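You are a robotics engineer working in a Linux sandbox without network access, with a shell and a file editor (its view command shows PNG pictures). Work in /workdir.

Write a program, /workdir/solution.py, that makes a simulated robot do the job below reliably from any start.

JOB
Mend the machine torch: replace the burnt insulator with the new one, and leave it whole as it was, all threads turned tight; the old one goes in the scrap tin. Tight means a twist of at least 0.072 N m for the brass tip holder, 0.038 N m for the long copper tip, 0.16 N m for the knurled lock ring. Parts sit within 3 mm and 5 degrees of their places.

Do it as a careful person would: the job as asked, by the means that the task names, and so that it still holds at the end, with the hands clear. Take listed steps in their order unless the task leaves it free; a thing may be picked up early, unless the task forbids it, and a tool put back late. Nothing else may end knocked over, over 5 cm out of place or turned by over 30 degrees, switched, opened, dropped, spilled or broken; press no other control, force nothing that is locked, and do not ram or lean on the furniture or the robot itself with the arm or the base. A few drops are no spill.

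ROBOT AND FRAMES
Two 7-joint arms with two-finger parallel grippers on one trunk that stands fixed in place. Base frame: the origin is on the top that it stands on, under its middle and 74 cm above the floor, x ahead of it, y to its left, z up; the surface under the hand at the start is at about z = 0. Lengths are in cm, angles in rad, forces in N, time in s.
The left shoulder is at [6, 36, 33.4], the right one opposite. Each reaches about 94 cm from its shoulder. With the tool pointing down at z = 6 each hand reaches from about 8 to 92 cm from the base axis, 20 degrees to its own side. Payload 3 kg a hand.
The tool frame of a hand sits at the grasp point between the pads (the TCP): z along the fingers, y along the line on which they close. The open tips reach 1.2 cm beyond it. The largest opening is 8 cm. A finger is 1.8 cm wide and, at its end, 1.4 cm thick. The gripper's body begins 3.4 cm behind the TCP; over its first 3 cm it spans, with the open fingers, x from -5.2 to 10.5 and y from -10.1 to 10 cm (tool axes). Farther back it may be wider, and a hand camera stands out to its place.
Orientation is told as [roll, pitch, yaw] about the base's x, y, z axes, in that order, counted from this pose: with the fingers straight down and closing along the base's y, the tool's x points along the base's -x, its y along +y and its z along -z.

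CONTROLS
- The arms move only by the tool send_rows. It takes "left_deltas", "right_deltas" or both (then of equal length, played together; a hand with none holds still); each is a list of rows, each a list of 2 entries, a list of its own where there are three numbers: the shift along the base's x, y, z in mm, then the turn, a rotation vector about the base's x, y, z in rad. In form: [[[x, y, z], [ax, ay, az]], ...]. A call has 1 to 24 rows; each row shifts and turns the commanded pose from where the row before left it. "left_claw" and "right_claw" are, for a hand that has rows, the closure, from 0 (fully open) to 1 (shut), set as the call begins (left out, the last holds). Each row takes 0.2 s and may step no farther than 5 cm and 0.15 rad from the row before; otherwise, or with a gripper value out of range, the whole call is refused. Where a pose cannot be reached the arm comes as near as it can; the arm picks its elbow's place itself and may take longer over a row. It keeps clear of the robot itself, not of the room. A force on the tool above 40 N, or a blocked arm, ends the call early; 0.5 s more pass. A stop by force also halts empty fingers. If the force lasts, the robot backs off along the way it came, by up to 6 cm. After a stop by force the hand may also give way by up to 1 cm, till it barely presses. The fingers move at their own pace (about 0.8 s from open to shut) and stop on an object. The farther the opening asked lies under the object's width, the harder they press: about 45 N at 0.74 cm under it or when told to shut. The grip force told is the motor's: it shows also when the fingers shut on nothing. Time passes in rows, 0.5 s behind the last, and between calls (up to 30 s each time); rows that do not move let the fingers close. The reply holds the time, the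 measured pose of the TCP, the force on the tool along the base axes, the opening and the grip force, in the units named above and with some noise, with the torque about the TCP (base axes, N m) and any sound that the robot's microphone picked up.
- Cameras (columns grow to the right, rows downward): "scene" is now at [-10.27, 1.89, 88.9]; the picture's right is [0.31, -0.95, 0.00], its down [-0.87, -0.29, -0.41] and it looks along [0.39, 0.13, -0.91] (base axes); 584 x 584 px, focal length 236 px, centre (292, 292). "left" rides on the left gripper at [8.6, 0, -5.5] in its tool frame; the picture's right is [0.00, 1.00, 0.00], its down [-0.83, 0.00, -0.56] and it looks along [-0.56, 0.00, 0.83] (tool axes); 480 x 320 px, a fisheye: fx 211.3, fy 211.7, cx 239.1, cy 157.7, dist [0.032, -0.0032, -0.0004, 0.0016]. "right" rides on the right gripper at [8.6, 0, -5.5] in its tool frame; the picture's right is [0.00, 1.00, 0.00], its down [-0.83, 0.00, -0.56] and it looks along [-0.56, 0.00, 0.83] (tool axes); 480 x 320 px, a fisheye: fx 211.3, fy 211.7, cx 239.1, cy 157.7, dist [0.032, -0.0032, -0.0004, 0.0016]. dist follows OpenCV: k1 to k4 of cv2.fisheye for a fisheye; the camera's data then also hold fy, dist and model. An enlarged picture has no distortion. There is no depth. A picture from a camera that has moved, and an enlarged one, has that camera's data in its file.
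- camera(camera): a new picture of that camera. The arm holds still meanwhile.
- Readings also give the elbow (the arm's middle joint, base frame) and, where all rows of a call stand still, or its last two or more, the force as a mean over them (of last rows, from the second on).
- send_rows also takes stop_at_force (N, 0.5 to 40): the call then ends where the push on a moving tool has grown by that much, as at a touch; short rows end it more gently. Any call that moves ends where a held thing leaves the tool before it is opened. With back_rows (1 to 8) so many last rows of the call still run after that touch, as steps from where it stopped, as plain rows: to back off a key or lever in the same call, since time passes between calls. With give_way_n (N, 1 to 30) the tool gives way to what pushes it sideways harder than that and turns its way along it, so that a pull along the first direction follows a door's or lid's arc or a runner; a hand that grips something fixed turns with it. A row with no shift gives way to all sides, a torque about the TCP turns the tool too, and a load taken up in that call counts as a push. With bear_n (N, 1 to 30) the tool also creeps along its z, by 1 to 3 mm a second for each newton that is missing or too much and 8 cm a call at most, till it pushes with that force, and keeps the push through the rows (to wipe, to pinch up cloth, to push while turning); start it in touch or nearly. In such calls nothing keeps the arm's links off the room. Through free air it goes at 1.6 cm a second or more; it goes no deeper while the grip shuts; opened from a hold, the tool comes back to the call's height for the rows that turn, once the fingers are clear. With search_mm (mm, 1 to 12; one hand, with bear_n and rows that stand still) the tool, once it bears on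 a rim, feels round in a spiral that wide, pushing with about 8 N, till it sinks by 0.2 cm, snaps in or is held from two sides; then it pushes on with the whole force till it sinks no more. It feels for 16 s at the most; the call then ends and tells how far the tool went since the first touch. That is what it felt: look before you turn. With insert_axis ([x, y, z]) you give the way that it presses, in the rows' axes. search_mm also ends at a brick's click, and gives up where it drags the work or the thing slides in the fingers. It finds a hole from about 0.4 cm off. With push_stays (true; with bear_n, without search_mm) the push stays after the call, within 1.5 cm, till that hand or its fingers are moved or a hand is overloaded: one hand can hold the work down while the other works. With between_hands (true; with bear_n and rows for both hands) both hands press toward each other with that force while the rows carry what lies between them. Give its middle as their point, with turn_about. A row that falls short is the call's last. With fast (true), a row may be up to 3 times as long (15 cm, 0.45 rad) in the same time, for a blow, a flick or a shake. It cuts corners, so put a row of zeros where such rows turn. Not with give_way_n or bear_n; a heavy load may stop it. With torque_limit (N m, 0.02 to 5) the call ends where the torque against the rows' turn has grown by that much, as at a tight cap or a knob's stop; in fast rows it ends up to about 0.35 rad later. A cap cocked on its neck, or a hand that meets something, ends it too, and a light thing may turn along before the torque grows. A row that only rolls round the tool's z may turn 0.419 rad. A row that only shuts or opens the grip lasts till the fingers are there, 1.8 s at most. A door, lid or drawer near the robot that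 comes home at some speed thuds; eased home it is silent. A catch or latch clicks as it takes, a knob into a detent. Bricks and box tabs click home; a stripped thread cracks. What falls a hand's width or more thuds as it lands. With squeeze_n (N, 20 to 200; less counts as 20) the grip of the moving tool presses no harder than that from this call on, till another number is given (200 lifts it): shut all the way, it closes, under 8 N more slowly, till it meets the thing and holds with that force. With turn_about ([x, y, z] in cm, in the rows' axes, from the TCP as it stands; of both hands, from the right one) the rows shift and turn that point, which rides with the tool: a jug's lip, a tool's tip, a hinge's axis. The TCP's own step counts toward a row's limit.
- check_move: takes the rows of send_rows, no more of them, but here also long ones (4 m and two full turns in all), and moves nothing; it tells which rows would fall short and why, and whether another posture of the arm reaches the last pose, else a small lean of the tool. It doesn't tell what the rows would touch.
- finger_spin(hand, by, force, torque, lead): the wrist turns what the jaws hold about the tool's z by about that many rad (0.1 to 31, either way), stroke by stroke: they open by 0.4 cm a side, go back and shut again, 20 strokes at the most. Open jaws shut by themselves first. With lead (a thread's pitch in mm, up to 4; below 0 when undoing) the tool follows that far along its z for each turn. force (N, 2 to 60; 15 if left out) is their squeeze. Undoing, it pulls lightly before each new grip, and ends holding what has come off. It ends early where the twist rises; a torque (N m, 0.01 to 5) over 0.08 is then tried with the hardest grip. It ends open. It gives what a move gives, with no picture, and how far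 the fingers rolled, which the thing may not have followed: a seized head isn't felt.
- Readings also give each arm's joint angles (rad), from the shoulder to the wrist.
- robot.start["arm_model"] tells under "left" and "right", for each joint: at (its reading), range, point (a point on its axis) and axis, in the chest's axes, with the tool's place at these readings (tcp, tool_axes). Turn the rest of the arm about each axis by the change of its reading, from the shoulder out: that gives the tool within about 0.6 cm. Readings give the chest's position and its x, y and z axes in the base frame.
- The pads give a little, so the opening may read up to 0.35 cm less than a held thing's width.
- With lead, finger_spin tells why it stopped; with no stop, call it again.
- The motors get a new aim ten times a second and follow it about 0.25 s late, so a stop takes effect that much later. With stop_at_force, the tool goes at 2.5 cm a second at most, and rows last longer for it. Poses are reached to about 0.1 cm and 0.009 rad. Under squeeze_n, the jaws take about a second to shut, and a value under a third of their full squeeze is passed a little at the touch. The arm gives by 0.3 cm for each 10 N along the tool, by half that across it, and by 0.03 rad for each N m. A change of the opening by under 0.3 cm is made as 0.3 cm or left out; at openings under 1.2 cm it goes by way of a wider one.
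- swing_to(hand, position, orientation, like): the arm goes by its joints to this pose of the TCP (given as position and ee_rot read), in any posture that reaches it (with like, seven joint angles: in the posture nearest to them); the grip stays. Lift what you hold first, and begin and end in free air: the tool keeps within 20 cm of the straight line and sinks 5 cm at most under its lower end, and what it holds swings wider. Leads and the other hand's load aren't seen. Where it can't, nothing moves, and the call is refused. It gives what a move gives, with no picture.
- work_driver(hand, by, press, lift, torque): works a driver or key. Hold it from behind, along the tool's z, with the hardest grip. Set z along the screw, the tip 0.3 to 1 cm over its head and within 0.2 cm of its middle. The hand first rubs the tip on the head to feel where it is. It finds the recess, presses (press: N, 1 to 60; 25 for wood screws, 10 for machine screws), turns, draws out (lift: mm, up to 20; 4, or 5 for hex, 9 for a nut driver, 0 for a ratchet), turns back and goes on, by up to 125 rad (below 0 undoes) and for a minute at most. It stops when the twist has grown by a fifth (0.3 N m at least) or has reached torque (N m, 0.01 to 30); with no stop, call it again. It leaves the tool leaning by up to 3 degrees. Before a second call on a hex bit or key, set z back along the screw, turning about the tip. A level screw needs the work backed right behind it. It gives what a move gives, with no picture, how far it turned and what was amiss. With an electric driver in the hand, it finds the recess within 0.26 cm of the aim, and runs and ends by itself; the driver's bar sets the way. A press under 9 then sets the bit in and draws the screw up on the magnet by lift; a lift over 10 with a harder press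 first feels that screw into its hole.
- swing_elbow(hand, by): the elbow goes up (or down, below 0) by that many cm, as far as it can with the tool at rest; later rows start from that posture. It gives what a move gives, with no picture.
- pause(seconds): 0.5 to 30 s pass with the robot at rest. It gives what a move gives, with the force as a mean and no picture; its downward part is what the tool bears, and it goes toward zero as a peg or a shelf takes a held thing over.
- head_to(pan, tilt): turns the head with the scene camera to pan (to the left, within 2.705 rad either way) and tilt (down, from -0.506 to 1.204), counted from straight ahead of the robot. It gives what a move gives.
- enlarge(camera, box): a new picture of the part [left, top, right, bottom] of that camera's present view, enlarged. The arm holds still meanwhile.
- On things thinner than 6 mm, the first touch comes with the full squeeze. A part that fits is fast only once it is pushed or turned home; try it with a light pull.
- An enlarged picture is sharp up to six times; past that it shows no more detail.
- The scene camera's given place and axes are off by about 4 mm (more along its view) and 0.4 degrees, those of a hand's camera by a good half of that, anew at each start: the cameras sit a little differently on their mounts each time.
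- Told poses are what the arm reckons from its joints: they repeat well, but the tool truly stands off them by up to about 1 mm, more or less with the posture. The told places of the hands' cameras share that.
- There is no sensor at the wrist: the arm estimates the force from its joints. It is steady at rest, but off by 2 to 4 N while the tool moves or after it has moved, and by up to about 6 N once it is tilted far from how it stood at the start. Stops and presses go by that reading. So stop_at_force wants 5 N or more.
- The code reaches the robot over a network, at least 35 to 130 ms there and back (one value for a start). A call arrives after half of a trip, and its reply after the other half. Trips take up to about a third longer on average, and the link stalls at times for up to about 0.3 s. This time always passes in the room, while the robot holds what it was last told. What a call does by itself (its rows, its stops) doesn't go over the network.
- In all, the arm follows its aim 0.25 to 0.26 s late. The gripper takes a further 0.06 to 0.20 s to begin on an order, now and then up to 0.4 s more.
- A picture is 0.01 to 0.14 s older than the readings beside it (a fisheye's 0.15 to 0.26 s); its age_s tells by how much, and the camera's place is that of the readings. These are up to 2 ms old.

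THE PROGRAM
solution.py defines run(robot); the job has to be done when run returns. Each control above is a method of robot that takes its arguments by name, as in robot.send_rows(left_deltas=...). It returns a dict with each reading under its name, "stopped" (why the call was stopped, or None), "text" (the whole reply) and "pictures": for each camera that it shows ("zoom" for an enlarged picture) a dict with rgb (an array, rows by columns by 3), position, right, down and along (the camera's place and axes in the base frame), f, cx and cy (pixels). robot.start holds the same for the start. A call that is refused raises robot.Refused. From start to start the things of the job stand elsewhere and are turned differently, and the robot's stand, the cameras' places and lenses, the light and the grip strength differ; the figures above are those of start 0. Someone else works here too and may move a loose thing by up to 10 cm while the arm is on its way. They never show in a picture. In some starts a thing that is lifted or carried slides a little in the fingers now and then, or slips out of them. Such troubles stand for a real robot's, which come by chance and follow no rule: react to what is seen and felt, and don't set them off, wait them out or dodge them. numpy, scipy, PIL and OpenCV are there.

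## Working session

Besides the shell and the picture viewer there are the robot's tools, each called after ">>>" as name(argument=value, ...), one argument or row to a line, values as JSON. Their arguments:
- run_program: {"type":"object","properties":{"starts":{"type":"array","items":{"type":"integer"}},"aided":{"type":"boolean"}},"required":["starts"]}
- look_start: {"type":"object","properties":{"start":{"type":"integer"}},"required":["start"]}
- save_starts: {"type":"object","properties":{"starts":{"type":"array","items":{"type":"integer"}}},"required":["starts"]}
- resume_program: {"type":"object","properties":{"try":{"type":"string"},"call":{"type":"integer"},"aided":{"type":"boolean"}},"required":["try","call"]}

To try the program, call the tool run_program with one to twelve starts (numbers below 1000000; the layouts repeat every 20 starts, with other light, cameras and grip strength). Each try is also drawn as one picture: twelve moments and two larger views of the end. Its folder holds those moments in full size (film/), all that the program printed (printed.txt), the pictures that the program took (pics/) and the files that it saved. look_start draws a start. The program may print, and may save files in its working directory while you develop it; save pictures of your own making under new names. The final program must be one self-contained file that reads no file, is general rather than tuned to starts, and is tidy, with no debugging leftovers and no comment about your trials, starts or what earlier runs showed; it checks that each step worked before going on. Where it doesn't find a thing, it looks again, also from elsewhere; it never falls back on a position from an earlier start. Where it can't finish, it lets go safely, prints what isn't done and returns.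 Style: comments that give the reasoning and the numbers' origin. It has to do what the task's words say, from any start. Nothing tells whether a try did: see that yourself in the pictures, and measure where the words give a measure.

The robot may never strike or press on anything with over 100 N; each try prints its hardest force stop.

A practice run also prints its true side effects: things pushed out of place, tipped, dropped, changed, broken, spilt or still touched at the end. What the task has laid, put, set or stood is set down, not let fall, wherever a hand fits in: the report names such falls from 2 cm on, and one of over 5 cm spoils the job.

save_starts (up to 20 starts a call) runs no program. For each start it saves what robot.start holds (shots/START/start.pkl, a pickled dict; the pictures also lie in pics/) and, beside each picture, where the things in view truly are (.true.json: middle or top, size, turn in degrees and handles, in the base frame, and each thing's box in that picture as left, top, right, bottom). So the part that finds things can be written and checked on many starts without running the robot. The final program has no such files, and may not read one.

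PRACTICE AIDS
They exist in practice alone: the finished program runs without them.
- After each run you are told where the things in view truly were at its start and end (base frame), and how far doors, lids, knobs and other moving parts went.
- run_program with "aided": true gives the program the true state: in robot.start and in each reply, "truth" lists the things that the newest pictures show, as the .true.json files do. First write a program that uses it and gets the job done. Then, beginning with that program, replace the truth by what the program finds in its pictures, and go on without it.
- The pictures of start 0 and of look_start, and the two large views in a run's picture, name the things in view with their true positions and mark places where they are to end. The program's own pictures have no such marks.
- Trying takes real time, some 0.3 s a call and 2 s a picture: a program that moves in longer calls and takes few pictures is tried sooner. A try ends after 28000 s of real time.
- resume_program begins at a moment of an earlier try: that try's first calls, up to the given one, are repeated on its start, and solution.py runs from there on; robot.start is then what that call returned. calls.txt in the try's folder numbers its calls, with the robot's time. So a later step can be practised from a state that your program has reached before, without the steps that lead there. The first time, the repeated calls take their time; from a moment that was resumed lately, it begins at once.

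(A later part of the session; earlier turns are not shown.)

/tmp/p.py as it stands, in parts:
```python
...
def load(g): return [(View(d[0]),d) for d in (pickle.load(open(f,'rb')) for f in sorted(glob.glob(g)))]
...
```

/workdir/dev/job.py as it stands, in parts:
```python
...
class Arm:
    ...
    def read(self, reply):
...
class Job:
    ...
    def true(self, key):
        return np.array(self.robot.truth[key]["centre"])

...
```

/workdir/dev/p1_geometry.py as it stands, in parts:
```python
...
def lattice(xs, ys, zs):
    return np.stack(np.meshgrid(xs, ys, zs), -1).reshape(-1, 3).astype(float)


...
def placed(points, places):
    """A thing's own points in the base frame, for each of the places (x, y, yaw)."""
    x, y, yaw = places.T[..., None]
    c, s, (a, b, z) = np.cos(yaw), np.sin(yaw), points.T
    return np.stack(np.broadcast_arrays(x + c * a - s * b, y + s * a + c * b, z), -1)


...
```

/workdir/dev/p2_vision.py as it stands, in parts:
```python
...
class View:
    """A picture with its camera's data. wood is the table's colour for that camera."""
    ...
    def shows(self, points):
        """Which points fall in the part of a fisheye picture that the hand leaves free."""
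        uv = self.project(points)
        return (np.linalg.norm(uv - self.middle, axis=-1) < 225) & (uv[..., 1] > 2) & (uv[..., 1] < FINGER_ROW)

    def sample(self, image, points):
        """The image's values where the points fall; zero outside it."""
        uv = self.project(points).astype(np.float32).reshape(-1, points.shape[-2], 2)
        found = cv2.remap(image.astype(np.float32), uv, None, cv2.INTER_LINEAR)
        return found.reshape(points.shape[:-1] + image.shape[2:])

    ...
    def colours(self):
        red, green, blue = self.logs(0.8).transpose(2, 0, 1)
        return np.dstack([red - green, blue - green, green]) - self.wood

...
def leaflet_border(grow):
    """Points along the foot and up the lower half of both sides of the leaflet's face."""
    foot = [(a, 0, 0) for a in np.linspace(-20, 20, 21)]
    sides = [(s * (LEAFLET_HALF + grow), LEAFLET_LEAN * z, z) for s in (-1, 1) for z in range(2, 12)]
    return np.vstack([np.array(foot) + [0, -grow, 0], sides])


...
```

```bash
cd /workdir && cat dev/p2_vision.py; cat /tmp/s.py
```

```text
# ---------------------------------------------------------------- seeing

FINGER_ROW = 205  # the fingers and the gripper's body fill a hand camera's picture from here down
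EDGE = 0.03  # a slope of the log picture that is well over the grain's and the wood's


class View:
    """A picture with its camera's data. wood is the table's colour for that camera."""

    def __init__(self, picture, eye_error, wood):
        self.rgb, self.wood = picture["rgb"], wood
        self.eye = np.array(picture["position"]) + eye_error
        self.axes = unit(np.array([picture[k] for k in ("right", "down", "along")], float))
        self.focal = np.array([picture["f"], picture.get("fy") or picture["f"]])
        self.middle = np.array([picture["cx"], picture["cy"]])
        self.lens = picture["dist"] if picture.get("model") == "fisheye" else None

    def project(self, points):
        d = (points - self.eye) @ self.axes.T
        r = np.maximum(np.hypot(d[..., 0], d[..., 1]), 1e-9)
        angle = np.minimum(np.arctan2(r, d[..., 2]), 1.5)
        if self.lens is None:
            radius = np.tan(angle)
        else:
            radius = angle * (1 + np.polyval([*self.lens[::-1], 0], angle * angle))
        return self.middle + self.focal * d[..., :2] * (radius / r)[..., None]

    def shows(self, points):
        """Which points fall in the part of a fisheye picture that the hand leaves free."""
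        uv = self.project(points)
        return (np.linalg.norm(uv - self.middle, axis=-1) < 225) & (uv[..., 1] > 2) & (uv[..., 1] < FINGER_ROW)

    def sample(self, image, points):
        """The image's values where the points fall; zero outside it."""
        uv = self.project(points).astype(np.float32).reshape(-1, points.shape[-2], 2)
        found = cv2.remap(image.astype(np.float32), uv, None, cv2.INTER_LINEAR)
        return found.reshape(points.shape[:-1] + image.shape[2:])

    def logs(self, blur):
        """In logarithms an edge is as strong in the shade as in the light."""
        return np.log(cv2.GaussianBlur(self.rgb.astype(np.float32), (0, 0), blur) + 8)

    def colours(self):
        red, green, blue = self.logs(0.8).transpose(2, 0, 1)
        return np.dstack([red - green, blue - green, green]) - self.wood

    def mask(self, colour):
        return colour(*self.colours().transpose(2, 0, 1))

    def edges(self, blur):
        """Cosine and sine of twice the gradient's direction, fading out where it is weak."""
        logs = self.logs(blur)
        gx, gy = (cv2.Sobel(logs, cv2.CV_32F, *order) * blur / 8 for order in ((1, 0), (0, 1)))
        xx, yy, xy = (gx * gx).mean(2), (gy * gy).mean(2), (gx * gy).mean(2)
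        return np.dstack([xx - yy, 2 * xy]) / (xx + yy + EDGE ** 2)[..., None]


def border(size, grow, z):
    """Points round a rectangle of the given half sides, grown by so much."""
    steps = np.linspace(-1, 1, 7)
    points = lattice(steps, steps, [0])
    return points[np.abs(points).max(1) == 1] * (np.array(size) + grow) + z * UP


def leaflet_border(grow):
    """Points along the foot and up the lower half of both sides of the leaflet's face."""
    foot = [(a, 0, 0) for a in np.linspace(-20, 20, 21)]
    sides = [(s * (LEAFLET_HALF + grow), LEAFLET_LEAN * z, z) for s in (-1, 1) for z in range(2, 12)]
    return np.vstack([np.array(foot) + [0, -grow, 0], sides])


def locate(views, colour, inside, outside, places):
    """Find a large thing by its colour: the place (x, y, yaw) at which most of the points
    just inside its border show the colour and fewest of those just outside do.

    Starts from the best of the given places and returns the place and a score up to 1.
    """
    masks = [cv2.GaussianBlur(v.mask(colour).astype(np.float32), (0, 0), 1.5) for v in views]

    def share(points):
        shown = [v.shows(points) for v in views]
        hits = sum(s * v.sample(m, points) for v, m, s in zip(views, masks, shown))
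        return (hits / np.maximum(sum(shown), 1)).mean(-1)

    for reach in (1.5, 0.5, 0.0):
        scores = np.concatenate([share(placed(inside, p)) - share(placed(outside, p))
                                 for p in np.array_split(places, len(places) // 2000 + 1)])
        best = places[scores.argmax()]
        places = best + reach * lattice(around(1, 0.25), around(1, 0.25), around(0.12, 0.03))
    return best, scores.max()


def outline(part, foot, axis, eye):
    """The part's edges that the eye sees, as points from its foot and their tangents."""
    to_eye = eye - foot
    across = to_eye - (to_eye @ axis) * axis
    u = unit(across)
    v = np.cross(axis, u)
    heights, radii = part.profile.T
    square = np.r_[True, np.diff(heights) == 0] | np.r_[np.diff(heights) == 0, True]
    rims = list(part.profile[square])
    if part.bore:
        rims.append((part.height * (to_eye @ axis > part.height / 2), part.bore))
    points, tangents = [], []
    for h, r in rims:
        a = np.linspace(0, TURN, int(14 + 22 * r), endpoint=False)[:, None]
        points.append(h * axis + r * (np.cos(a) * u + np.sin(a) * v))
        tangents.append(np.cos(a) * v - np.sin(a) * u)
    for (h0, r0), (h1, r1) in zip(part.profile[:-1], part.profile[1:]):
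        if h1 == h0:
            continue
        # A cone's wall turns away from the eye where the cosine of the angle from u is:
        cosine = (r0 + (r1 - r0) * (to_eye @ axis - h0) / (h1 - h0)) / np.linalg.norm(across)
        for side in (-1, 1) if abs(cosine) < 1 else ():
            w = cosine * u + side * np.sqrt(1 - cosine ** 2) * v
            a, b = h0 * axis + r0 * w, h1 * axis + r1 * w
            points.append(a + np.linspace(0.1, 0.9, int(2 + 4 * (h1 - h0)))[:, None] * (b - a))
            tangents.append(np.tile(unit(b - a), (len(points[-1]), 1)))
    points, tangents = np.vstack(points), np.vstack(tangents)
    rays = points[:, None] + unit(to_eye - points)[:, None] * np.arange(0.1, 9, 0.1)[:, None]
    along = rays @ axis
    wall = np.interp(along, heights, radii, left=0, right=0)
    seen = (np.linalg.norm(rays - along[..., None] * axis, axis=-1) > wall - 0.03).all(1)
    return points[seen], tangents[seen]


def match(view, edges, part, feet, axis):
    """For each foot, how well the picture's edges run along the part's outline (up to 1)."""
    foot = feet.mean(0)
    points, tangents = outline(part, foot, axis, view.eye)
    du, dv = (view.project(foot + points + 0.01 * tangents) - view.project(foot + points)).T
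    angle = 2 * np.arctan2(dv, du)
    found = view.sample(edges, feet[:, None] + points)
    return -(found[..., 0] * np.cos(angle) + found[..., 1] * np.sin(angle)).mean(1)


def fit(view, part, foot, reach):
    """The upright part's foot within reach of a guess, coarse to fine, and its score."""
    pixels_per_cm = view.focal[0] / np.linalg.norm(foot - view.eye)
    for reach, step in ((reach, 0.08), (0.25, 0.04), (0.06, 0.015)):
        feet = foot + lattice(around(reach, step), around(reach, step), [0])
        scores = match(view, view.edges(max(1.0, 0.6 * step * pixels_per_cm)), part, feet, UP)
        foot = feet[scores.argmax()]
    return foot, scores.max()


def colour_share(view, part, foot, axis=UP):
    """How much of the part's wall that faces the eye has the part's colour."""
    u = unit(np.cross(axis, np.cross(view.eye - foot, axis)))
    heights = np.linspace(0.25, 0.8, 8) * part.height
    wall = [foot + h * axis + np.interp(h, *part.profile.T) * (np.cos(a) * u + np.sin(a) * np.cross(axis, u))
            for h in heights for a in (-0.6, -0.2, 0.2, 0.6)]
    return view.sample(view.mask(part.colour), np.array(wall)).mean()

exec(open('/workdir/dev/p1_geometry.py').read()); exec(open('/workdir/dev/p2_vision.py').read())
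import pickle,glob,time
for run in sorted(glob.glob('runs/019_start*'),key=lambda s:int(s.split('start')[1]))+['runs/016_start1','runs/016_start16']:
    D=[pickle.load(open(f,'rb')) for f in sorted(glob.glob(run+'/*_survey*.pkl'))]; t=D[-1][4]; t0=time.time()
    v=View(D[0][0],0,0); P=lattice(np.arange(14,38),np.arange(-20,20),[0]); wood=np.median(v.sample(v.colours(),P[v.shows(P)]),0)
    V=[View(d[0],0,wood) for d in D]
    L,sl=locate(V,is_paper,leaflet_border(-.9),leaflet_border(.9),lattice(np.arange(30,64,1.5),np.arange(-40,41,4),around(.7,.07)-np.pi/2))
    y=np.radians(t['leaf']['yaw']); Lt=np.r_[np.array(t['leaf']['centre'][:2])-9.65*np.array([-np.sin(y),np.cos(y)]),y]
    G=lattice(np.arange(10,60,1.5),np.arange(-42,43,1.5),np.arange(0,np.pi,np.pi/8)); G=G[easel(L)(G*[1,1,0])>3]
    T,st=locate(V,is_blue,border(PLATE,-.7,PLATE[2]),border(PLATE,1,PLATE[2]/2),G)
    N,sn=locate(V,is_red,border(TIN,-.8,TIN[2]),border(TIN,1.2,TIN[2]/2),G)
    w=lambda a:round(np.degrees((a+np.pi/2)%np.pi-np.pi/2))
    print(run[-2:],'leaf',np.round(local(L,Lt),1),w(L[2]-y),round(sl,2),'torch',(T[:2]-t['noz']['centre'][:2]).round(1),w(T[2]),round(st,2),'tin',(N[:2]-t['tin']['centre'][:2]).round(1),w(N[2]-np.radians(t['tin']['yaw'])),round(sn,2),round(time.time()-t0,1))
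```

```bash
cd /workdir && cat dev/job_aided_old.py
```

```text
import numpy as np
from scipy.spatial.transform import Rotation

UP = np.array([0.0, 0.0, 1.0])
TURN = 2 * np.pi
DOWN_AXES = np.diag([-1.0, 1.0, -1.0])


class GiveUp(Exception):
    pass


def wrap(a):
    return (a + np.pi) % TURN - np.pi


def tool_axes(yaw, pitch=0.0):
    return Rotation.from_euler("yz", [pitch, yaw]).as_matrix() @ DOWN_AXES


def at(xy, z):
    return np.array([xy[0], xy[1], z], float)


class Arm:
    def __init__(self, robot, side):
        self.robot, self.side = robot, side
        self.sign = 1 if side == "left" else -1
        self.base = np.array(robot.start["arm_model"][side]["point"][0][:2])
        self.read(robot.start)
        self.yaw = 0.0
        self.opening = 8.0
        self.sync()

    def read(self, reply):
        s = self.side
        self.reply = reply
        self.pos = np.array(reply[s + "_position"])
        self.axes = Rotation.from_euler("xyz", reply[s + "_ee_rot"]).as_matrix() @ DOWN_AXES
        self.force = np.array(reply[s + "_contact_force"])
        self.torque = np.array(reply[s + "_torque"])
        self.width = reply[s + "_width"]
        self.joints = reply[s + "_joint angles"]
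        return reply

    def sync(self, near=None):
        self.aim, self.aim_axes = self.pos.copy(), self.axes.copy()
        y = self.axes[:, 1]
        near = self.yaw if near is None else near
        self.yaw = near + wrap(np.arctan2(-y[0], y[1]) - near)
        z = Rotation.from_euler("z", -self.yaw).apply(self.axes[:, 2])
        self.pitch = np.arctan2(-z[0], -z[2])

    def heading(self, xy):
        d = np.asarray(xy)[:2] - self.base
        return np.arctan2(d[1], d[0])

    def reach(self, xy):
        return np.linalg.norm(np.asarray(xy)[:2] - self.base)

    def yaw_range(self, xy, margin=0.3):
        lo, hi = (-3.65, 2.08) if self.sign > 0 else (-2.08, 3.65)
        return self.heading(xy) + lo + margin, self.heading(xy) + hi - margin

    def line(self, a, b, step=4.0, turn=0.14):
        """poses from a to b (x,y,z,yaw,pitch)"""
        a, b = np.asarray(a, float), np.asarray(b, float)
        n = max(1, int(np.ceil(max(np.linalg.norm(b[:3] - a[:3]) / step, np.linalg.norm(b[3:] - a[3:]) / turn))))
        return [a + (b - a) * k / n for k in range(1, n + 1)]

    @property
    def pose(self):
        return np.r_[self.aim, self.yaw, self.pitch]

    def rows(self, poses):
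        p, R, rows = self.aim.copy(), self.aim_axes.copy(), []
        for q in poses:
            shift = np.round((q[:3] - p) * 10, 1)
            turn = np.round(Rotation.from_matrix(tool_axes(q[3], q[4]) @ R.T).as_rotvec(), 3)
            if np.abs(turn).max() < 0.0015:
                turn *= 0
            p, R = p + shift / 10, Rotation.from_rotvec(turn).as_matrix() @ R
            rows.append([shift.tolist(), turn.tolist()])
        return rows, p, R

    def play(self, poses, opening=None, **options):
        if opening is not None:
            self.opening = opening
        for k in range(0, len(poses), 24):
            part = poses[k:k + 24]
            rows, p, R = self.rows(part)
            reply = self.read(self.robot.send_rows(**{self.side + "_deltas": rows, self.side + "_claw": 1 - self.opening / 8}, **options))
            off = np.linalg.norm(self.pos - p) > 1.0 or Rotation.from_matrix(self.axes @ R.T).magnitude() > 0.08
            if reply["stopped"] or off:
                near = min(part, key=lambda q: np.linalg.norm(q[:3] - self.pos) + 10 * Rotation.from_matrix(tool_axes(q[3], q[4]) @ self.axes.T).magnitude())
                self.sync(near[3])
                return False
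            self.aim, self.aim_axes, self.yaw, self.pitch = p, R, part[-1][3], part[-1][4]
        return True

    def move(self, pos=None, yaw=None, pitch=None, step=4.0, rest=0, opening=None, **options):
        goal = np.r_[self.aim if pos is None else pos, self.yaw if yaw is None else yaw, self.pitch if pitch is None else pitch]
        poses = self.line(self.pose, goal, step)
        return self.play(poses + [goal] * rest, opening, **options)

    def grip(self, opening, squeeze=25):
        self.play([self.pose], opening, squeeze_n=squeeze)
        return self.width

    def travel(self, goal, yaw, height, pitch=0.0, step=4.0, opening=None):
        a = self.pose
        z = max(height, a[2], goal[2])
        stops = [np.r_[a[:2], z, a[3:]], np.r_[goal[:2], z, yaw, pitch], np.r_[goal, yaw, pitch]]
        poses = []
        for b in stops:
            if np.abs(b - a).max() > 0.02:
                poses += self.line(a, b, step) + [b]
                a = b
        if not self.play(poses or [a], opening):
            raise GiveUp(f"the {self.side} arm did not get to {np.round(goal, 1)}: {self.reply['stopped']}")

    def roll(self, by):
        n = int(np.ceil(abs(by) / 0.4))
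        return [self.pose + [0, 0, 0, by * k / n, 0] for k in range(1, n + 1)]

    def can(self, poses):
        a, path = self.pose, []
        for b in poses:
            path, a = path + self.line(a, b, 99, 2.0), b
        reply = self.robot.check_move(**{self.side + "_deltas": self.rows(path)[0]})
        return "fall short" not in reply["text"]


def box_points(lo, hi, gap=1.0):
    axes = [np.linspace(a, b, int(np.ceil((b - a) / gap)) + 1) for a, b in zip(lo, hi)]
    grid = np.stack(np.meshgrid(*axes), -1).reshape(-1, 3)
    return grid[(np.isclose(grid, lo) | np.isclose(grid, hi)).any(1)]


BODY = np.vstack([box_points([-1.9, -10.3, -6], [1.9, 10.3, -3.6]), box_points([-2.8, -10.5, -11], [2.8, 10.5, -6], 2),
                  box_points([-5.3, -2, -8.6], [-3, 2, -4.8]), box_points([7.5, -1.3, -8.6], [11, 1.3, -5.3]),
                  box_points([-4.5, -4.5, -27], [4.5, 4.5, -11], 2.5)])


def hand_points(opening):
    w = opening / 2
    finger = np.vstack([box_points([-0.9, w, -0.8], [0.9, w + 1.4, 1.2], 0.7), box_points([-1.1, w + 0.8, -3.6], [1.1, w + 2.6, -1.6])])
    return np.vstack([BODY, finger, finger * [1, -1, 1]])


def post(xy, radius, top):
    xy = np.array(xy[:2], float)
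    return lambda p: np.maximum(np.linalg.norm(p[..., :2] - xy, axis=-1) - radius, p[..., 2] - top)


def local(p, xy, yaw):
    d = p[..., :2] - np.asarray(xy)[:2]
    return d @ [np.cos(yaw), np.sin(yaw)], d @ [-np.sin(yaw), np.cos(yaw)]


def block(xy, yaw, half, top):
    def distance(p):
        a, b = local(p, xy, yaw)
        return np.maximum(np.maximum(np.abs(a) - half[0], np.abs(b) - half[1]), p[..., 2] - top)
    return distance


def tray(xy, yaw):
    def distance(p):
        a, b = local(p, xy, yaw)
        return np.maximum(np.abs(np.maximum(np.abs(a) - 5.7, np.abs(b) - 4.7)) - 0.3, p[..., 2] - 3.0)
    return distance


def easel(foot, yaw):
    def distance(p):
        a, b = local(p, foot, yaw)
        return np.max([np.abs(a) - 21, 0.467 * p[..., 2] - 0.884 * b, p[..., 2] - 26.5, b - 19.3], 0)
    return distance


class Part:
    def __init__(self, name, key, radius, height, hold, width, seat):
        self.name, self.key, self.radius, self.height, self.hold, self.width, self.seat = name, key, radius, height, hold, width, seat


NOZZLE = Part("nozzle", "noz", 1.95, 8.8, 5.9, 2.65, 5.4)
HOLDER = Part("tip holder", "hol", 0.92, 4.4, 1.5, 1.58, 9.6)
DIFFUSER = Part("gas diffuser", "dif", 1.0, 1.6, 1.45, 1.92, 8.0)
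OLD = Part("burnt insulator", "old", 1.0, 1.0, 1.4, 1.9, 7.0)
NEW = Part("new insulator", "new", 1.0, 1.0, 1.4, 1.9, 7.0)
SLANT = np.radians(50)


class Job:
    def __init__(self, robot):
        self.robot = robot
        self.left, self.right = Arm(robot, "left"), Arm(robot, "right")
        self.places = {}
        self.stack = 14.2
        self.active = None

    def snap(self, arm, P, half, tag):
        import pickle, lib
        c0 = self.robot.start["pictures"][arm.side]
        c = dict(c0)
        c["position"] = arm.pos + arm.axes @ [8.6, 0, -5.5]
        for k, v in (("right", [0, 1, 0]), ("down", [-0.828, 0, -0.561]), ("along", [-0.561, 0, 0.828])):
            c[k] = arm.axes @ v
        u, v = lib.project(c, P)
        u, v = np.clip(u, half, 480 - half), np.clip(v, half, 320 - half)
        r = self.robot.enlarge(camera=arm.side, box=[int(u - half), int(v - half), int(u + half), int(v + half)])
        pickle.dump((r["pictures"]["zoom"], arm.pos, arm.axes, arm.width, dict(self.robot.truth)), open(f"v{self.robot.n:03d}_{tag}.pkl", "wb"))

    def true(self, key):
        return np.array(self.robot.truth[key]["centre"])

    def obstacles(self, skip=()):
        things = {"mast": post([0, 0], 5, 9), "bracket": block([0, 0], 0, [7.5, 3], 12), "pole": post([-1, 0], 3, 90),
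                  "left base": post(self.left.base - [3, 0], 11, 40), "right base": post(self.right.base - [3, 0], 11, 40),
                  "plate": block(self.torch, 0, [4.5, 6], 1.2), "block": block(self.torch, 0, [3.0, 2.6], 2.7),
                  "torch": post(self.torch, 1.9, self.stack), "leaflet": easel(*self.leaflet), "tin": tray(*self.tin)}
        for part, xy in self.places.items():
            things[part.name] = post(xy, part.radius, part.height)
        return [f for name, f in things.items() if name not in skip]

    def clearance(self, pose, opening, skip=()):
        points = pose[:3] + hand_points(opening) @ tool_axes(*pose[3:]).T
        return min(f(points).min() for f in self.obstacles(skip))

    def best_yaw(self, arm, pos, opening, skip=(), prefer=None):
        lo, hi = arm.yaw_range(pos)
        prefer = arm.yaw if prefer is None else prefer
        yaws = np.r_[np.clip(prefer, lo, hi), np.arange(lo, hi, 0.13)]
        room = np.array([self.clearance(np.r_[pos, y, 0], opening, skip) for y in yaws])
        k = np.argmax(np.minimum(room, 2.5) - 0.25 * np.abs(yaws - prefer))
        self.robot.note("yaw", round(yaws[k], 2), "room", round(room[k], 1))
        return yaws[k]

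    def rest(self, arm):
        arm.travel([44, 43 * arm.sign, 38], 0.0, 38)

    def use(self, arm):
        if self.active is not arm:
            if self.active is not None:
                self.active.move(at(self.active.aim, max(self.active.aim[2], 24)))
                self.rest(self.active)
            self.active = arm
        return arm

    def arm_for(self, *spots):
        fit = lambda arm: min(min(arm.reach(s), 108 - arm.reach(s)) for s in spots)
        return self.main if fit(self.main) > 33 else max((self.left, self.right), key=fit)

    def survey(self):
        import pickle
        self.rest(self.right)
        arm = self.use(self.left)
        for k, y in enumerate((2, -14)):
            arm.travel([24, y, 36], 0.0, 36)
            r = self.robot.camera(camera="left")
            pickle.dump((r["pictures"]["left"], arm.pos, arm.axes, arm.width, dict(self.robot.truth)), open(f"v{self.robot.n:03d}_survey{k}.pkl", "wb"))
        t = self.robot.truth
        self.torch = self.true("noz")[:2]
        yaw = np.radians(t["leaf"]["yaw"])
        self.leaflet = self.true("leaf")[:2] - 9.65 * np.array([-np.sin(yaw), np.cos(yaw)]), yaw
        self.tin = self.true("tin")[:2], np.radians(t["tin"]["yaw"])
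        self.places[NEW] = self.true("new")[:2]
        self.main = max((self.left, self.right), key=lambda a: a.reach(self.torch) + 6 * (a is self.left))
        arm = self.use(self.main)
        az = arm.heading(self.torch)
        arm.travel(at(self.torch, 26), az, 26, opening=8)
        self.snap(arm, at(self.torch, 8), 60, "cal")
        for k in (1.5, -0.3, -2.0):
            arm.travel(at(self.torch, 17), az + arm.sign * k, 17)
            self.snap(arm, at(self.torch, 14), 40, "cal")

    def ring_pose(self, psi, z):
        yaw = psi - self.main.sign * np.pi
        return np.r_[at(self.torch, z) - 0.3 * tool_axes(yaw, SLANT)[:, 2], yaw, SLANT]

    def sweep(self, a, b, z0, z1):
        n = int(np.ceil(abs(b - a) / 0.145))
        return [self.ring_pose(a + (b - a) * k / n, z0 + (z1 - z0) * k / n) for k in range(1, n + 1)]

    def reach_ring(self, z, undo):
        arm = self.use(self.main)
        az = arm.heading(self.torch)
        psis = az + arm.sign * np.radians(np.arange(165, 34, -5))
        free = [p for p in psis if self.clearance(self.ring_pose(p, 5.4), 5.0, ("torch", "plate", "block")) > 2.0]
        free = free[-25:]
        arm.travel(at(self.torch, 18), az, 18, opening=5.0)
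        over = self.ring_pose(free[0], 18)
        if not arm.play(arm.line(arm.pose, over)):
            raise GiveUp("slant")
        while len(free) > 6 and not arm.can([self.ring_pose(free[0], 5.4)] + [self.ring_pose(p, 5.4) for p in free[2::2] + free[-1:]]):
            free = free[:-2]
        a, b = sorted((free[0], free[-1]))
        self.robot.note("psi", np.degrees([a, b]).round())
        self.psi = free[0]
        if not arm.play(arm.line(arm.pose, self.ring_pose(free[0], z), 1.5), stop_at_force=15):
            raise GiveUp("ring approach")
        a, b = (a, b) if undo else (b, a)
        if a != self.psi:
            arm.play(self.sweep(self.psi, a, z, z))
        return arm, a, b

    def leave_ring(self, arm):
        arm.grip(5.0)
        psi = arm.yaw + arm.sign * np.pi
        z = arm.aim[2] - 0.19
        poses = self.sweep(psi, self.psi, z, z) if abs(psi - self.psi) > 0.01 else []
        arm.play(poses + arm.line(self.ring_pose(self.psi, z), self.ring_pose(self.psi, 18), 2.5))
        arm.move(at(self.torch, 18), arm.heading(self.torch), 0.0)

    def undo_ring(self):
        z = 5.4
        arm, a, b = self.reach_ring(z, True)
        turned = 0
        while True:
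            rise = 0.15 * (b - a) / TURN
            arm.play([arm.pose] + self.sweep(a, b, z, z + rise), 0, squeeze_n=22)
            z, turned = min(z + rise, 6.35), turned + b - a
            if turned > 5.7 * TURN:
                before, pose = arm.pos[2], arm.pose
                arm.play([pose + [0, 0, 0.3, 0, 0]] * 2)
                free = arm.pos[2] - before > 0.17
                arm.play([pose])
                if free:
                    break
            if turned > 9 * TURN:
                raise GiveUp("ring")
            arm.play([arm.pose] + self.sweep(b, a, z, z), 4.8)
        self.leave_ring(arm)

    def do_ring(self):
        z = 6.3
        arm, a, b = self.reach_ring(z, False)
        turned = 0
        while turned < 7.2 * TURN:
            sink = 0.15 * (a - b) / TURN
            arm.play([arm.pose] + self.sweep(a, b, z - 0.1, z - 0.1 - sink), 0, squeeze_n=20, **({"torque_limit": 0.4} if turned > 5 * TURN else {}))
            if arm.reply["stopped"]:
                psi = arm.yaw + arm.sign * np.pi
                arm.play([self.ring_pose(psi, z)] + self.sweep(psi, a, z, z), 4.8)
                arm.grip(0, 20)
                for k in range(1, 5):
                    arm.play([self.ring_pose(a - 0.1 * k + 0.05, z), self.ring_pose(a - 0.1 * k, z)] + [self.ring_pose(a - 0.1 * k, z)] * 2)
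                break
            z, turned = max(z - sink, 5.45), turned + a - b
            arm.play([arm.pose] + self.sweep(b, a, z, z), 4.8)
        self.leave_ring(arm)

    def parking(self, arm, part):
        grid = np.stack(np.meshgrid(np.arange(12, 48.0), np.arange(-32, 32.0), [0.0]), -1).reshape(-1, 3)
        room = np.min([f(grid) for f in self.obstacles()] + [block(*self.tin, [6, 5], 3)(grid)], 0)
        tall = [post(self.torch, 0, 99)] + [post(xy, 0, 99) for p, xy in self.places.items() if p is NOZZLE or part is NOZZLE]
        apart = np.min([f(grid) for f in tall], 0)
        reach = np.linalg.norm(grid[:, :2] - arm.base, axis=1)
        other = np.linalg.norm(grid[:, :2] - arm.base * [1, -1], axis=1)
        score = np.minimum(room, 7) + np.minimum(apart, 14) + np.minimum(reach - 36, 0) + np.minimum(62 - reach, 0) + np.minimum(other - 27, 0) - 0.1 * post(self.torch, 0, 99)(grid)
        for k in range(8):
            xy = grid[np.argmax(score), :2]
            yaw = self.best_yaw(arm, at(xy, part.hold), part.width + 1.4)
            if arm.can([np.r_[xy, self.height(part), yaw, 0], np.r_[xy, part.hold, yaw, 0]]):
                return xy
            self.robot.note("no parking", xy)
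            score[np.linalg.norm(grid[:, :2] - xy, axis=1) < 4] = -99
        raise GiveUp("parking")

    def height(self, part):
        return self.stack + 1.2 + part.hold + (1.0 if part is NOZZLE else 0)

    def set_down(self, arm, part, xy, floor=0.0):
        goal = at(xy, floor + part.hold)
        yaw = self.best_yaw(arm, goal, part.width + 1.4)
        arm.travel(goal + [0, 0, 2.0 + 0.9 * (part is NOZZLE)], yaw, self.height(part), step=3)
        self.snap(arm, arm.pos, 50, "held_" + part.key)
        t = self.robot.truth[part.key]
        self.robot.note("HELD", part.key, (np.array(t["centre"][:2]) - arm.pos[:2]).round(2), round(arm.pos[2] - t["foot_top_z"][0], 2), "tilt", t["tilt"], "w", arm.width)
        if abs(arm.width - part.width) > 0.3:
            self.lost(arm, part)
        arm.move(goal - [0, 0, 0.5], step=0.3, stop_at_force=6)
        arm.grip(part.width + 1.4)
        self.places[part] = np.array(xy)
        arm.move(at(xy, part.height + 4))

    def lost(self, arm, part):
        import pickle
        self.robot.note("LOST", part.key)
        self.robot.pause(seconds=3)
        arm.move(at(arm.aim, 30), opening=8)
        for k, y in enumerate((-8, 8)):
            arm.travel([28, y, 34], 0.0, 30)
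            r = self.robot.camera(camera=arm.side)
            pickle.dump((r["pictures"][arm.side], arm.pos, arm.axes, arm.width, dict(self.robot.truth)), open(f"v{self.robot.n:03d}_lost{k}.pkl", "wb"))
        raise GiveUp("dropped " + part.name)

    def lift_off(self, arm, part, top):
        goal = at(self.torch, part.seat + part.hold)
        arm.travel(at(self.torch, self.stack + 2), arm.yaw, self.stack + 2.5, opening=part.width + 1.4)
        arm.move(goal, step=1.5, rest=1)
        arm.grip(0, 22)
        self.stack = top
        arm.move(at(self.torch, self.height(part)), step=1.5)
        self.snap(arm, arm.pos, 50, "off_" + part.key)

    def undo_holder(self):
        arm = self.use(self.main)
        lo, hi = arm.yaw_range(self.torch, 0.5)
        start = np.ceil(lo / (np.pi / 3)) * np.pi / 3
        start = start if start + 4.19 < hi + 0.3 else lo
        z = HOLDER.seat + HOLDER.hold
        arm.travel(at(self.torch, 16), start, 16, opening=2.9)
        self.snap(arm, at(self.torch, 11), 50, "stack")
        arm.move(at(self.torch, z), step=1.5, rest=1)
        for k in range(12):
            arm.grip(0, 22)
            z += 0.083
            arm.aim_pose = None
            up = np.r_[at(self.torch, z), arm.yaw, 0]
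            arm.play([up] + [p + np.r_[up[:3] - p[:3], 0, 0] for p in arm.roll(4.19)])
            if k >= 6:
                before, pose = arm.pos[2], arm.pose
                arm.play([pose + [0, 0, 0.3, 0, 0]] * 2)
                if arm.pos[2] - before > 0.17:
                    break
                arm.play([pose])
            arm.play([arm.pose] + arm.roll(-4.19), 2.9)
        self.stack = 10.5
        arm.move(at(self.torch, self.height(HOLDER)), step=1)
        self.snap(arm, arm.pos, 50, "off_hol")
        self.set_down(arm, HOLDER, self.parking(arm, HOLDER))

    def pick(self, arm, part):
        for k in range(3):
            xy = self.places[part]
            yaw = self.best_yaw(arm, at(xy, part.hold), part.width + 1.6, (part.name,))
            arm.travel(at(xy, part.height + 8), yaw, self.stack + 3, opening=part.width + 1.6)
            self.snap(arm, at(xy, part.height / 2), 50, "see_" + part.key)
            self.robot.camera(camera=arm.side)
            self.places[part] = self.true(part.key)[:2]
            if np.linalg.norm(self.places[part] - xy) < 1:
                break
            self.robot.note("MOVED", part.key)
        xy = self.places.pop(part)
        arm.move(at(xy, part.height + 2.5), rest=1)
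        self.snap(arm, at(xy, part.height / 2), 50, "near_" + part.key)
        arm.move(at(xy, part.hold), step=1.5, rest=1)
        arm.grip(0, 22)

    def put_on(self, arm, part, yaw=None, seat=None):
        over = self.stack + 0.8 + part.hold + 0.9 * (part is NOZZLE)
        arm.travel(at(self.torch, over), arm.heading(self.torch) if yaw is None else yaw, self.height(part), step=3)
        self.snap(arm, arm.pos + [0, 0, -part.hold / 2], 55, "on_" + part.key)
        t = self.robot.truth[part.key]
        if abs(arm.width - part.width) > 0.3:
            self.lost(arm, part)
        off = np.array(t["centre"][:2]) - arm.pos[:2]
        hold = arm.pos[2] - t["foot_top_z"][0]
        self.robot.note("HELD", part.key, off.round(2), round(hold, 2), "tilt", t["tilt"], "w", arm.width)
        xy = self.torch - off
        arm.move(at(xy, arm.aim[2]), rest=1)
        arm.move(at(xy, (seat or part.seat) + hold - 0.1), step=0.5, stop_at_force=14)
        return xy

    def do_holder(self):
        arm = self.use(self.main)
        self.pick(arm, HOLDER)
        lo, hi = arm.yaw_range(self.torch, 0.5)
        self.put_on(arm, HOLDER, hi, 10.15)
        self.stack = 14.0
        z = 10.15 + HOLDER.hold
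        arm.play(arm.roll(-4.19))
        for k in range(6):
            z -= 0.083
            arm.grip(2.9)
            arm.move(at(self.torch, z))
            arm.play(arm.roll(4.19))
            arm.grip(0, 20)
            arm.play(arm.roll(-4.19))
        arm.grip(2.9)
        arm.move(at(self.torch, HOLDER.seat + HOLDER.hold))
        arm.play(arm.roll(4.19))
        for k in range(3):
            r = arm.read(self.robot.finger_spin(hand=arm.side, by=4, force=20, torque=0.15))
            if "stopped" in r["text"]:
                break
        self.resync(arm)
        arm.move(at(self.torch, 13.25), rest=1, opening=2.6)
        r = arm.read(self.robot.finger_spin(hand=arm.side, by=2, force=20, torque=0.06))
        self.resync(arm)
        arm.move(at(self.torch, 17), opening=3)

    def resync(self, arm):
        arm.sync(arm.heading(arm.pos) + arm.sign * arm.joints[6])

    def s_nozzle_off(self):
        arm = self.use(self.main)
        self.lift_off(arm, NOZZLE, 14.0)
        self.set_down(arm, NOZZLE, self.parking(arm, NOZZLE))

    def s_rings_off(self):
        arm = self.use(self.main)
        self.lift_off(arm, DIFFUSER, 10.5)
        self.set_down(arm, DIFFUSER, self.parking(arm, DIFFUSER))
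        arm = self.use(self.arm_for(self.torch, self.tin[0]))
        arm.travel(at(self.torch, 16), arm.heading(self.torch), 16)
        self.lift_off(arm, OLD, 10.5)
        arm.travel(at(self.tin[0], 14), arm.heading(self.tin[0]), 14, step=3)
        self.snap(arm, at(self.tin[0], 1), 90, "tin")
        if np.linalg.norm(self.true("tin")[:2] - self.tin[0]) > 1:
            self.robot.note("MOVED tin")
        self.tin = self.true("tin")[:2], np.radians(self.robot.truth["tin"]["yaw"])
        self.set_down(arm, OLD, self.tin[0], 0.4)

    def s_rings_on(self):
        for part in (NEW, DIFFUSER):
            arm = self.use(self.arm_for(self.torch, self.places[part]))
            self.pick(arm, part)
            self.put_on(arm, part)
            arm.grip(3.2)
            arm.move(at(arm.aim, 14))
            self.snap(arm, at(self.torch, 8), 45, "check_" + part.key)

    def s_nozzle_on(self):
        arm = self.use(self.main)
        self.pick(arm, NOZZLE)
        self.put_on(arm, NOZZLE)
        arm.grip(4.2)
        self.stack = 14.2
        arm.move(at(arm.aim, 18))
        self.snap(arm, at(self.torch, 9), 55, "check_noz")

    def finish(self):
        self.snap(self.main, at(self.torch, 9), 55, "check_end")
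        self.rest(self.main)

    STEPS = ["survey", "undo_ring", "s_nozzle_off", "undo_holder", "s_rings_off", "s_rings_on", "do_holder", "s_nozzle_on", "do_ring", "finish"]
```

```bash
cd /workdir && cat dev/wrap.py dev/lg.sh dev/pk.py dev/mont.py dev/sol_aided.py dev/kin.py; ls runs/019_start3; cat start0/pics/*true* 2>/dev/null | head -5; ls shots/0 shots/0/pics; python -c "
import json;print(json.dumps(json.load(open('shots/0/pics/000_scene.true.json')))[:2500])"
```

```text
import pickle, time, numpy as np
SKIP=('left_','right_','chest','head','time_s','left joints','right joints','taken')
SHORT={'new insulator':'new','gas diffuser':'dif','long copper nozzle':'noz','brass tip holder':'hol','long copper tip':'tip','knurled lock ring':'ring','burnt insulator':'old','scrap tin':'tin','torch leaflet':'leaf','mug':'mug'}
class Proxy:
    def __init__(s,robot,n=0):
        s._r=robot; s.start=robot.start; s.Refused=robot.Refused; s.n=n; s.f=open('log.txt','w'); s.truth={}; s._truth(robot.start)
    def _truth(s,r):
        out=[]
        for t in r.get('truth') or []:
            if 'centre' in t:
                k=SHORT.get(t['name'],t['name']); o=s.truth.get(k)
                if o is None or (o['centre'],o['yaw'],o['tilt'])!=(t['centre'],t['yaw'],t['tilt']): out.append(f"{k}{t['centre']} y{t['yaw']:.0f} t{t['tilt']}")
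                s.truth[k]=t
        return ' '.join(out).replace(', ',',')
    def note(s,*a): print('#',*a,file=s.f,flush=True)
    def __getattr__(s,name):
        def call(**kw):
            r=getattr(s._r,name)(**kw); s.n+=1
            h='left' if 'left_deltas' in kw or kw.get('hand')=='left' or kw.get('camera')=='left' else 'right'
            o={k:(round(v,2) if isinstance(v,float) else v) for k,v in kw.items() if not k.endswith(('_deltas','_claw')) and k not in('hand','like')}
            line=f"{s.n} {name[:6]} {h[0]}"
            if h+'_position' in r and name not in('camera','enlarge','check_move'):
                f=lambda k:str(r[h+k]).replace(', ',',')
                line+=f" t{r['time_s']} p{f('_position')} e{f('_ee_rot')} F{f('_contact_force')} T{f('_torque')} w{r[h+'_width']} g{r[h+'_finger_force']} E{[round(v) for v in r[h+'_elbow']]} Q{[round(v,1) for v in r[h+'_joint angles']]}".replace(', ',',')
            ex=[l[:160] for l in r['text'].split('\n') if not l.startswith(SKIP) and name!='enlarge']
            print(line,' '.join(f'{k}={v}' for k,v in o.items()),'|'.join(ex),s._truth(r),file=s.f,flush=True)
            return r
        return call
#!/bin/bash
# compact log view: lg.sh RUNPREFIX [keepT]
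cd /workdir/runs/$1 2>/dev/null || cd /workdir/runs/$1*/
X='s/zzzz//'; for k in T E Q; do case "$2" in *$k*) ;; *) X="$X; s/ $k\[[^]]*\]//";; esac; done
grep -vE '^[0-9]+ (camera|enlarg|check_) [lr] +(camera|box|$)' log.txt | sed -E "s/ e\[[^,]*,[^,]*,([^]]*)\]/ y\1/; $X; s/send_r //; s/stopped in row ([0-9]+) \([a-z]* hand\): (.{0,42}).{0,88}/STOP\1:\2/; s/squeeze_n=[0-9]*//; s/ tip\[[^]]*\] y[-0-9]* t[0-9]*//; s/  +/ /g" | cut -c1-230
import sys,glob,pickle
from PIL import Image, ImageDraw
# pk.py out cols size glob...
out,cols,sz=sys.argv[1],int(sys.argv[2]),int(sys.argv[3]); fs=[f for g in sys.argv[4:] for f in sorted(glob.glob(g))]
ims=[Image.fromarray(pickle.load(open(f,'rb'))[0]['rgb']) for f in fs]
ims=[i.resize((sz,int(i.height*sz/i.width)),Image.LANCZOS) for i in ims]; h=max(i.height for i in ims)
W=Image.new('RGB',(sz*cols,h*((len(ims)+cols-1)//cols)))
for k,(i,f) in enumerate(zip(ims,fs)):
    ImageDraw.Draw(i).text((3,3),f.split('start')[-1][:-4],fill=(255,255,0)); W.paste(i,((k%cols)*sz,(k//cols)*h))
W.save(out)
import sys
from PIL import Image, ImageDraw
# usage: mont.py out cols scale files...
out,cols,sc=sys.argv[1],int(sys.argv[2]),float(sys.argv[3]); fs=sys.argv[4:]
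ims=[Image.open(f).convert('RGB') for f in fs]
ims=[i.resize((int(i.width*sc),int(i.height*sc)),Image.LANCZOS) for i in ims]
w=max(i.width for i in ims);h=max(i.height for i in ims)
rows=(len(ims)+cols-1)//cols
W=Image.new('RGB',(w*cols,h*rows))
for k,(i,f) in enumerate(zip(ims,fs)):
    ImageDraw.Draw(i).text((3,3),f.split('/')[-1],fill=(255,255,0))
    W.paste(i,((k%cols)*w,(k//cols)*h))
W.save(out)
import sys; sys.path.insert(0,'/workdir/dev')
from job import *
from wrap import Proxy
def run(robot):
    robot=Proxy(robot)
    job=Job(robot)
    try:
        for s in job.STEPS:
            robot.note('STEP',s); getattr(job,s)()
    except GiveUp as e: print('GiveUp',e)
import sys; sys.path.insert(0,'/workdir/dev')
from lib import *
S=pickle.load(open('/workdir/shots/0/start.pkl','rb'))
def rot(a,t):
    K=np.array([[0,-a[2],a[1]],[a[2],0,-a[0]],[-a[1],a[0],0]]); return np.eye(3)+np.sin(t)*K+(1-np.cos(t))*K@K
def fk(h,q):
    m=S['arm_model'][h]; R=np.eye(3); t=np.array(S['chest position'],float); P=[];A=[]
    for i in range(7):
        a=np.array(m['axis'][i]); a/=np.linalg.norm(a); p=np.array(m['point'][i])
        P.append(R@p+t); A.append(R@a)
        Q=rot(a,q[i]-m['at'][i]); t=t+R@(p-Q@p); R=R@Q
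    return R@np.array(m['tcp'])+t, R@np.array(m['tool_axes']).T, np.array(P), np.array(A)
def ik(h,p,R,q,it=150,qref=None):
    rg=np.array(S['arm_model'][h]['range']); q=np.array(q,float)
    for _ in range(it):
        x,X,P,A=fk(h,q); e=np.r_[(p-x)/30,Rot.from_matrix(R@X.T).as_rotvec()]
        if np.abs(e).max()<2e-4: return q,True
        J=np.vstack([np.cross(A,x-P).T/30,A.T])
        W=np.diag(np.clip(np.minimum(q-rg[:,0],rg[:,1]-q)/.5,.02,1))
        dq=W@J.T@np.linalg.solve(J@W@J.T+1e-4*np.eye(6),e); dq*=min(1,.3/np.abs(dq).max())
        q=np.clip(q+dq,rg[:,0]+.03,rg[:,1]-.03)
    return q,False
def slant(psi,th): return Rz(psi+np.pi)@Ry(th)@R0
if __name__=='__main__':
    print(slant(0,np.radians(50)).round(2))
    rng=np.random.default_rng(0)
    for T in ([27,-12],[32,-2],[32,8],[27,3]):
      for h in('right','left'):
        rg=np.array(S['arm_model'][h]['range']); out=[]
        for psi in range(-150,151,15):
            R=slant(np.radians(psi),np.radians(50)); best=None
            for k in range(8):
                q,ok=ik(h,np.array([*T,5.5]),R,np.array([.5,0,.3,2.5,0,.8,0])+rng.normal(size=7)*[.5,.4,.5,.2,1,.4,1.8],60)
                if ok:
                    P=fk(h,q)[2]; mg=np.minimum(q-rg[:,0],rg[:,1]-q).min()
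                    if P[3][2]>45 and (best is None or mg>best[0]): best=(mg,q,P[4])
            if best: out.append(f"{psi}:{best[0]:.2f} q7={best[1][6]:.1f} w={best[2].round().astype(int).tolist()}")
        print(T,h,' | '.join(out))
calls.txt
film
film.png
log.txt
pics
printed.txt
solution.py
v003_survey0.pkl
v005_survey1.pkl
v007_cal.pkl
v009_cal.pkl
v011_cal.pkl
v013_cal.pkl
v067_off_noz.pkl
v070_held_noz.pkl
v076_stack.pkl
v100_off_hol.pkl
v103_held_hol.pkl
v111_off_dif.pkl
v114_held_dif.pkl
v125_off_old.pkl
v127_tin.pkl
v129_held_old.pkl
v136_see_new.pkl
v139_near_new.pkl
v143_on_new.pkl
v148_check_new.pkl
v150_see_dif.pkl
v153_near_dif.pkl
v157_on_dif.pkl
v162_check_dif.pkl
v164_see_hol.pkl
v167_near_hol.pkl
v171_on_hol.pkl
v214_see_noz.pkl
v217_near_noz.pkl
v222_on_noz.pkl
v227_check_noz.pkl
v278_check_end.pkl
shots/0:
pics
start.pkl

shots/0/pics:
000_left.json
000_left.png
000_left.true.json
000_right.json
000_right.png
000_right.true.json
000_scene.json
000_scene.png
000_scene.true.json
{"time_s": 0.0, "things": [{"name": "long copper nozzle", "centre": [32.0, -2.0, 9.8], "size": [3.1, 2.9, 8.8], "yaw": -90.0, "tilt": 0, "foot_top_z": [5.4, 14.2], "box": [332, 273, 342, 288]}, {"name": "knurled lock ring", "centre": [32.0, -2.0, 5.4], "size": [3.9, 3.7, 1.7], "yaw": -90.0, "tilt": 0, "foot_top_z": [4.5, 6.2], "box": [330, 281, 340, 291]}, {"name": "scrap tin", "top": [37.6, 26.0, 0.4], "size": [10.8, 8.8], "yaw": -59.0}, {"name": "torch leaflet", "centre": [52.7, -10.3, 13.3], "size": [42.0, 19.3, 26.5], "yaw": -73.0, "tilt": 0, "foot_top_z": [0.0, 26.5], "box": [315, 200, 443, 277]}, {"name": "mug", "centre": [66.0, 46.0, 4.8], "size": [11.6, 7.8, 9.5], "yaw": 50.0, "tilt": 0, "foot_top_z": [0.0, 9.5], "handles": [[69.4, 50.1, 5.6]], "box": [246, 184, 265,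 211]}, {"name": "scrap tin", "centre": [37.6, 26.0, 1.5], "size": [12.0, 10.0, 3.0], "yaw": -59.0, "tilt": 0, "foot_top_z": [0.0, 3.0], "box": [258, 247, 289, 273]}]}
```

View /workdir/start0/pics/000_scene.png

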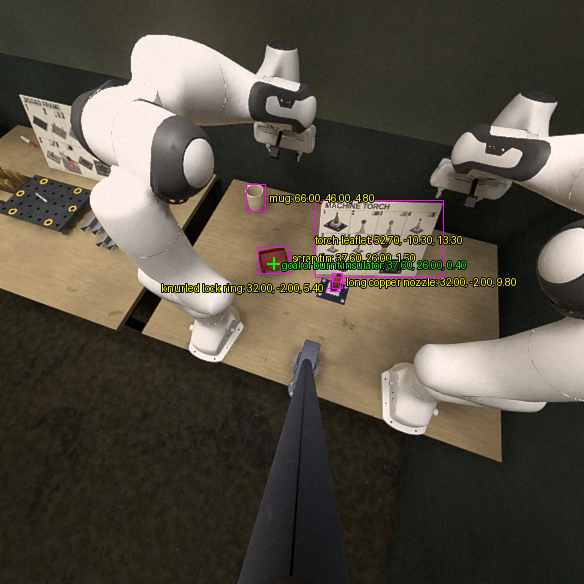

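```bash
cd /workdir && python dev/pk.py /tmp/m.png 4 400 'runs/019_start3/*survey*' 'runs/019_start0/*survey*' 'runs/019_start5/*survey*' 'runs/019_start9/*survey*' && cat > /tmp/s2.py <<'E'
exec(open('/workdir/dev/p1_geometry.py').read()); exec(open('/workdir/dev/p2_vision.py').read())
import pickle,glob,time
for run in sorted(glob.glob('runs/019_start*'),key=lambda s:int(s.split('start')[1]))+['runs/016_start1','runs/016_start16']:
    D=[pickle.load(open(f,'rb')) for f in sorted(glob.glob(run+'/*_survey*.pkl'))]; t=D[-1][4]; t0=time.time()
    v=View(D[0][0],0,0); P=lattice(np.arange(14,38),np.arange(-20,20),[0]); wood=np.median(v.sample(v.colours(),P[v.shows(P)]),0)
    V=[View(d[0],0,wood) for d in D]
    y=np.radians(t['leaf']['yaw']); Lt=np.r_[np.array(t['leaf']['centre'][:2])-9.65*np.array([-np.sin(y),np.cos(y)]),y]
    out=[]
    for g in (-.9,.9):
        P=placed(leaflet_border(g),Lt[None])[0]
        C=np.vstack([v.sample(v.colours(),P)[v.shows(P)] for v in V])
        out.append(np.percentile(C,[10,50,90],axis=0).T.round(2).tolist())
    print(run[-2:],wood.round(2),*out)
E
python /tmp/s2.py
```

```text
t0 [ 0.15 -0.26  4.94] [[-0.09, -0.08, -0.07], [0.15, 0.16, 0.18], [-0.13, 0.14, 0.37]] [[-0.0, 0.01, 0.02], [-0.04, -0.01, 0.01], [-0.43, -0.13, 0.05]]
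t2 [-0.   -0.2   4.99] [[-0.08, -0.08, -0.07], [0.15, 0.16, 0.17], [0.06, 0.19, 0.41]] [[-0.02, -0.0, 0.01], [-0.03, -0.01, 0.03], [-0.19, -0.07, 0.1]]
t3 [ 0.1  -0.25  4.81] [[-0.09, -0.08, -0.08], [0.16, 0.16, 0.19], [-0.06, 0.39, 0.53]] [[-0.02, -0.01, 0.0], [-0.03, 0.01, 0.05], [-0.22, 0.03, 0.13]]
t4 [ 0.12 -0.23  4.8 ] [[-0.08, -0.08, -0.08], [0.15, 0.15, 0.17], [0.2, 0.39, 0.5]] [[-0.01, -0.0, 0.01], [-0.02, -0.01, 0.0], [-0.11, 0.05, 0.16]]
t5 [ 0.1  -0.24  4.73] [[-0.08, -0.08, -0.05], [0.12, 0.16, 0.17], [0.16, 0.26, 0.43]] [[-0.04, 0.0, 0.01], [-0.02, -0.01, 0.08], [-0.12, -0.03, 0.1]]
t6 [ 0.1  -0.24  4.7 ] [[-0.09, -0.08, -0.08], [0.16, 0.16, 0.18], [0.2, 0.4, 0.57]] [[-0.01, -0.0, 0.01], [-0.02, -0.01, 0.01], [-0.19, 0.06, 0.17]]
t7 [ 0.09 -0.23  4.9 ] [[-0.09, -0.08, -0.08], [0.16, 0.16, 0.18], [0.04, 0.37, 0.5]] [[-0.02, -0.01, -0.0], [-0.0, 0.02, 0.03], [-0.11, 0.02, 0.14]]
t8 [ 0.14 -0.28  4.74] [[-0.08, -0.08, -0.08], [0.15, 0.15, 0.17], [0.39, 0.49, 0.59]] [[-0.03, -0.0, 0.01], [-0.03, -0.01, 0.04], [-0.01, 0.12, 0.25]]
t9 [ 0.13 -0.32  4.88] [[-0.09, -0.08, -0.08], [0.15, 0.16, 0.18], [-0.04, 0.28, 0.45]] [[-0.02, -0.01, 0.0], [-0.03, -0.0, 0.03], [-0.16, -0.02, 0.11]]
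10 [ 0.05 -0.21  4.89] [[-0.08, -0.08, -0.07], [0.13, 0.14, 0.16], [0.23, 0.31, 0.43]] [[-0.01, 0.0, 0.01], [-0.03, -0.02, -0.0], [-0.11, 0.03, 0.09]]
11 [ 0.09 -0.24  4.91] [[-0.08, -0.08, -0.07], [0.14, 0.15, 0.16], [0.26, 0.37, 0.45]] [[-0.02, -0.0, 0.01], [-0.03, -0.02, 0.01], [-0.2, 0.01, 0.12]]
12 [ 0.09 -0.22  4.79] [[-0.09, -0.08, -0.07], [0.15, 0.15, 0.16], [0.16, 0.32, 0.46]] [[-0.01, 0.0, 0.01], [-0.03, -0.02, 0.01], [-0.28, -0.07, 0.09]]
t1 [ 0.08 -0.23  5.  ] [[-0.08, -0.06, -0.06], [0.13, 0.14, 0.16], [0.05, 0.17, 0.32]] [[-0.0, 0.01, 0.01], [-0.03, -0.02, 0.01], [-0.36, -0.08, 0.02]]
16 [ 0.09 -0.26  4.84] [[-0.09, -0.08, -0.08], [0.15, 0.16, 0.18], [-0.28, 0.37, 0.5]] [[-0.02, -0.0, 0.01], [-0.02, -0.0, 0.02], [-0.21, -0.02, 0.1]]
```

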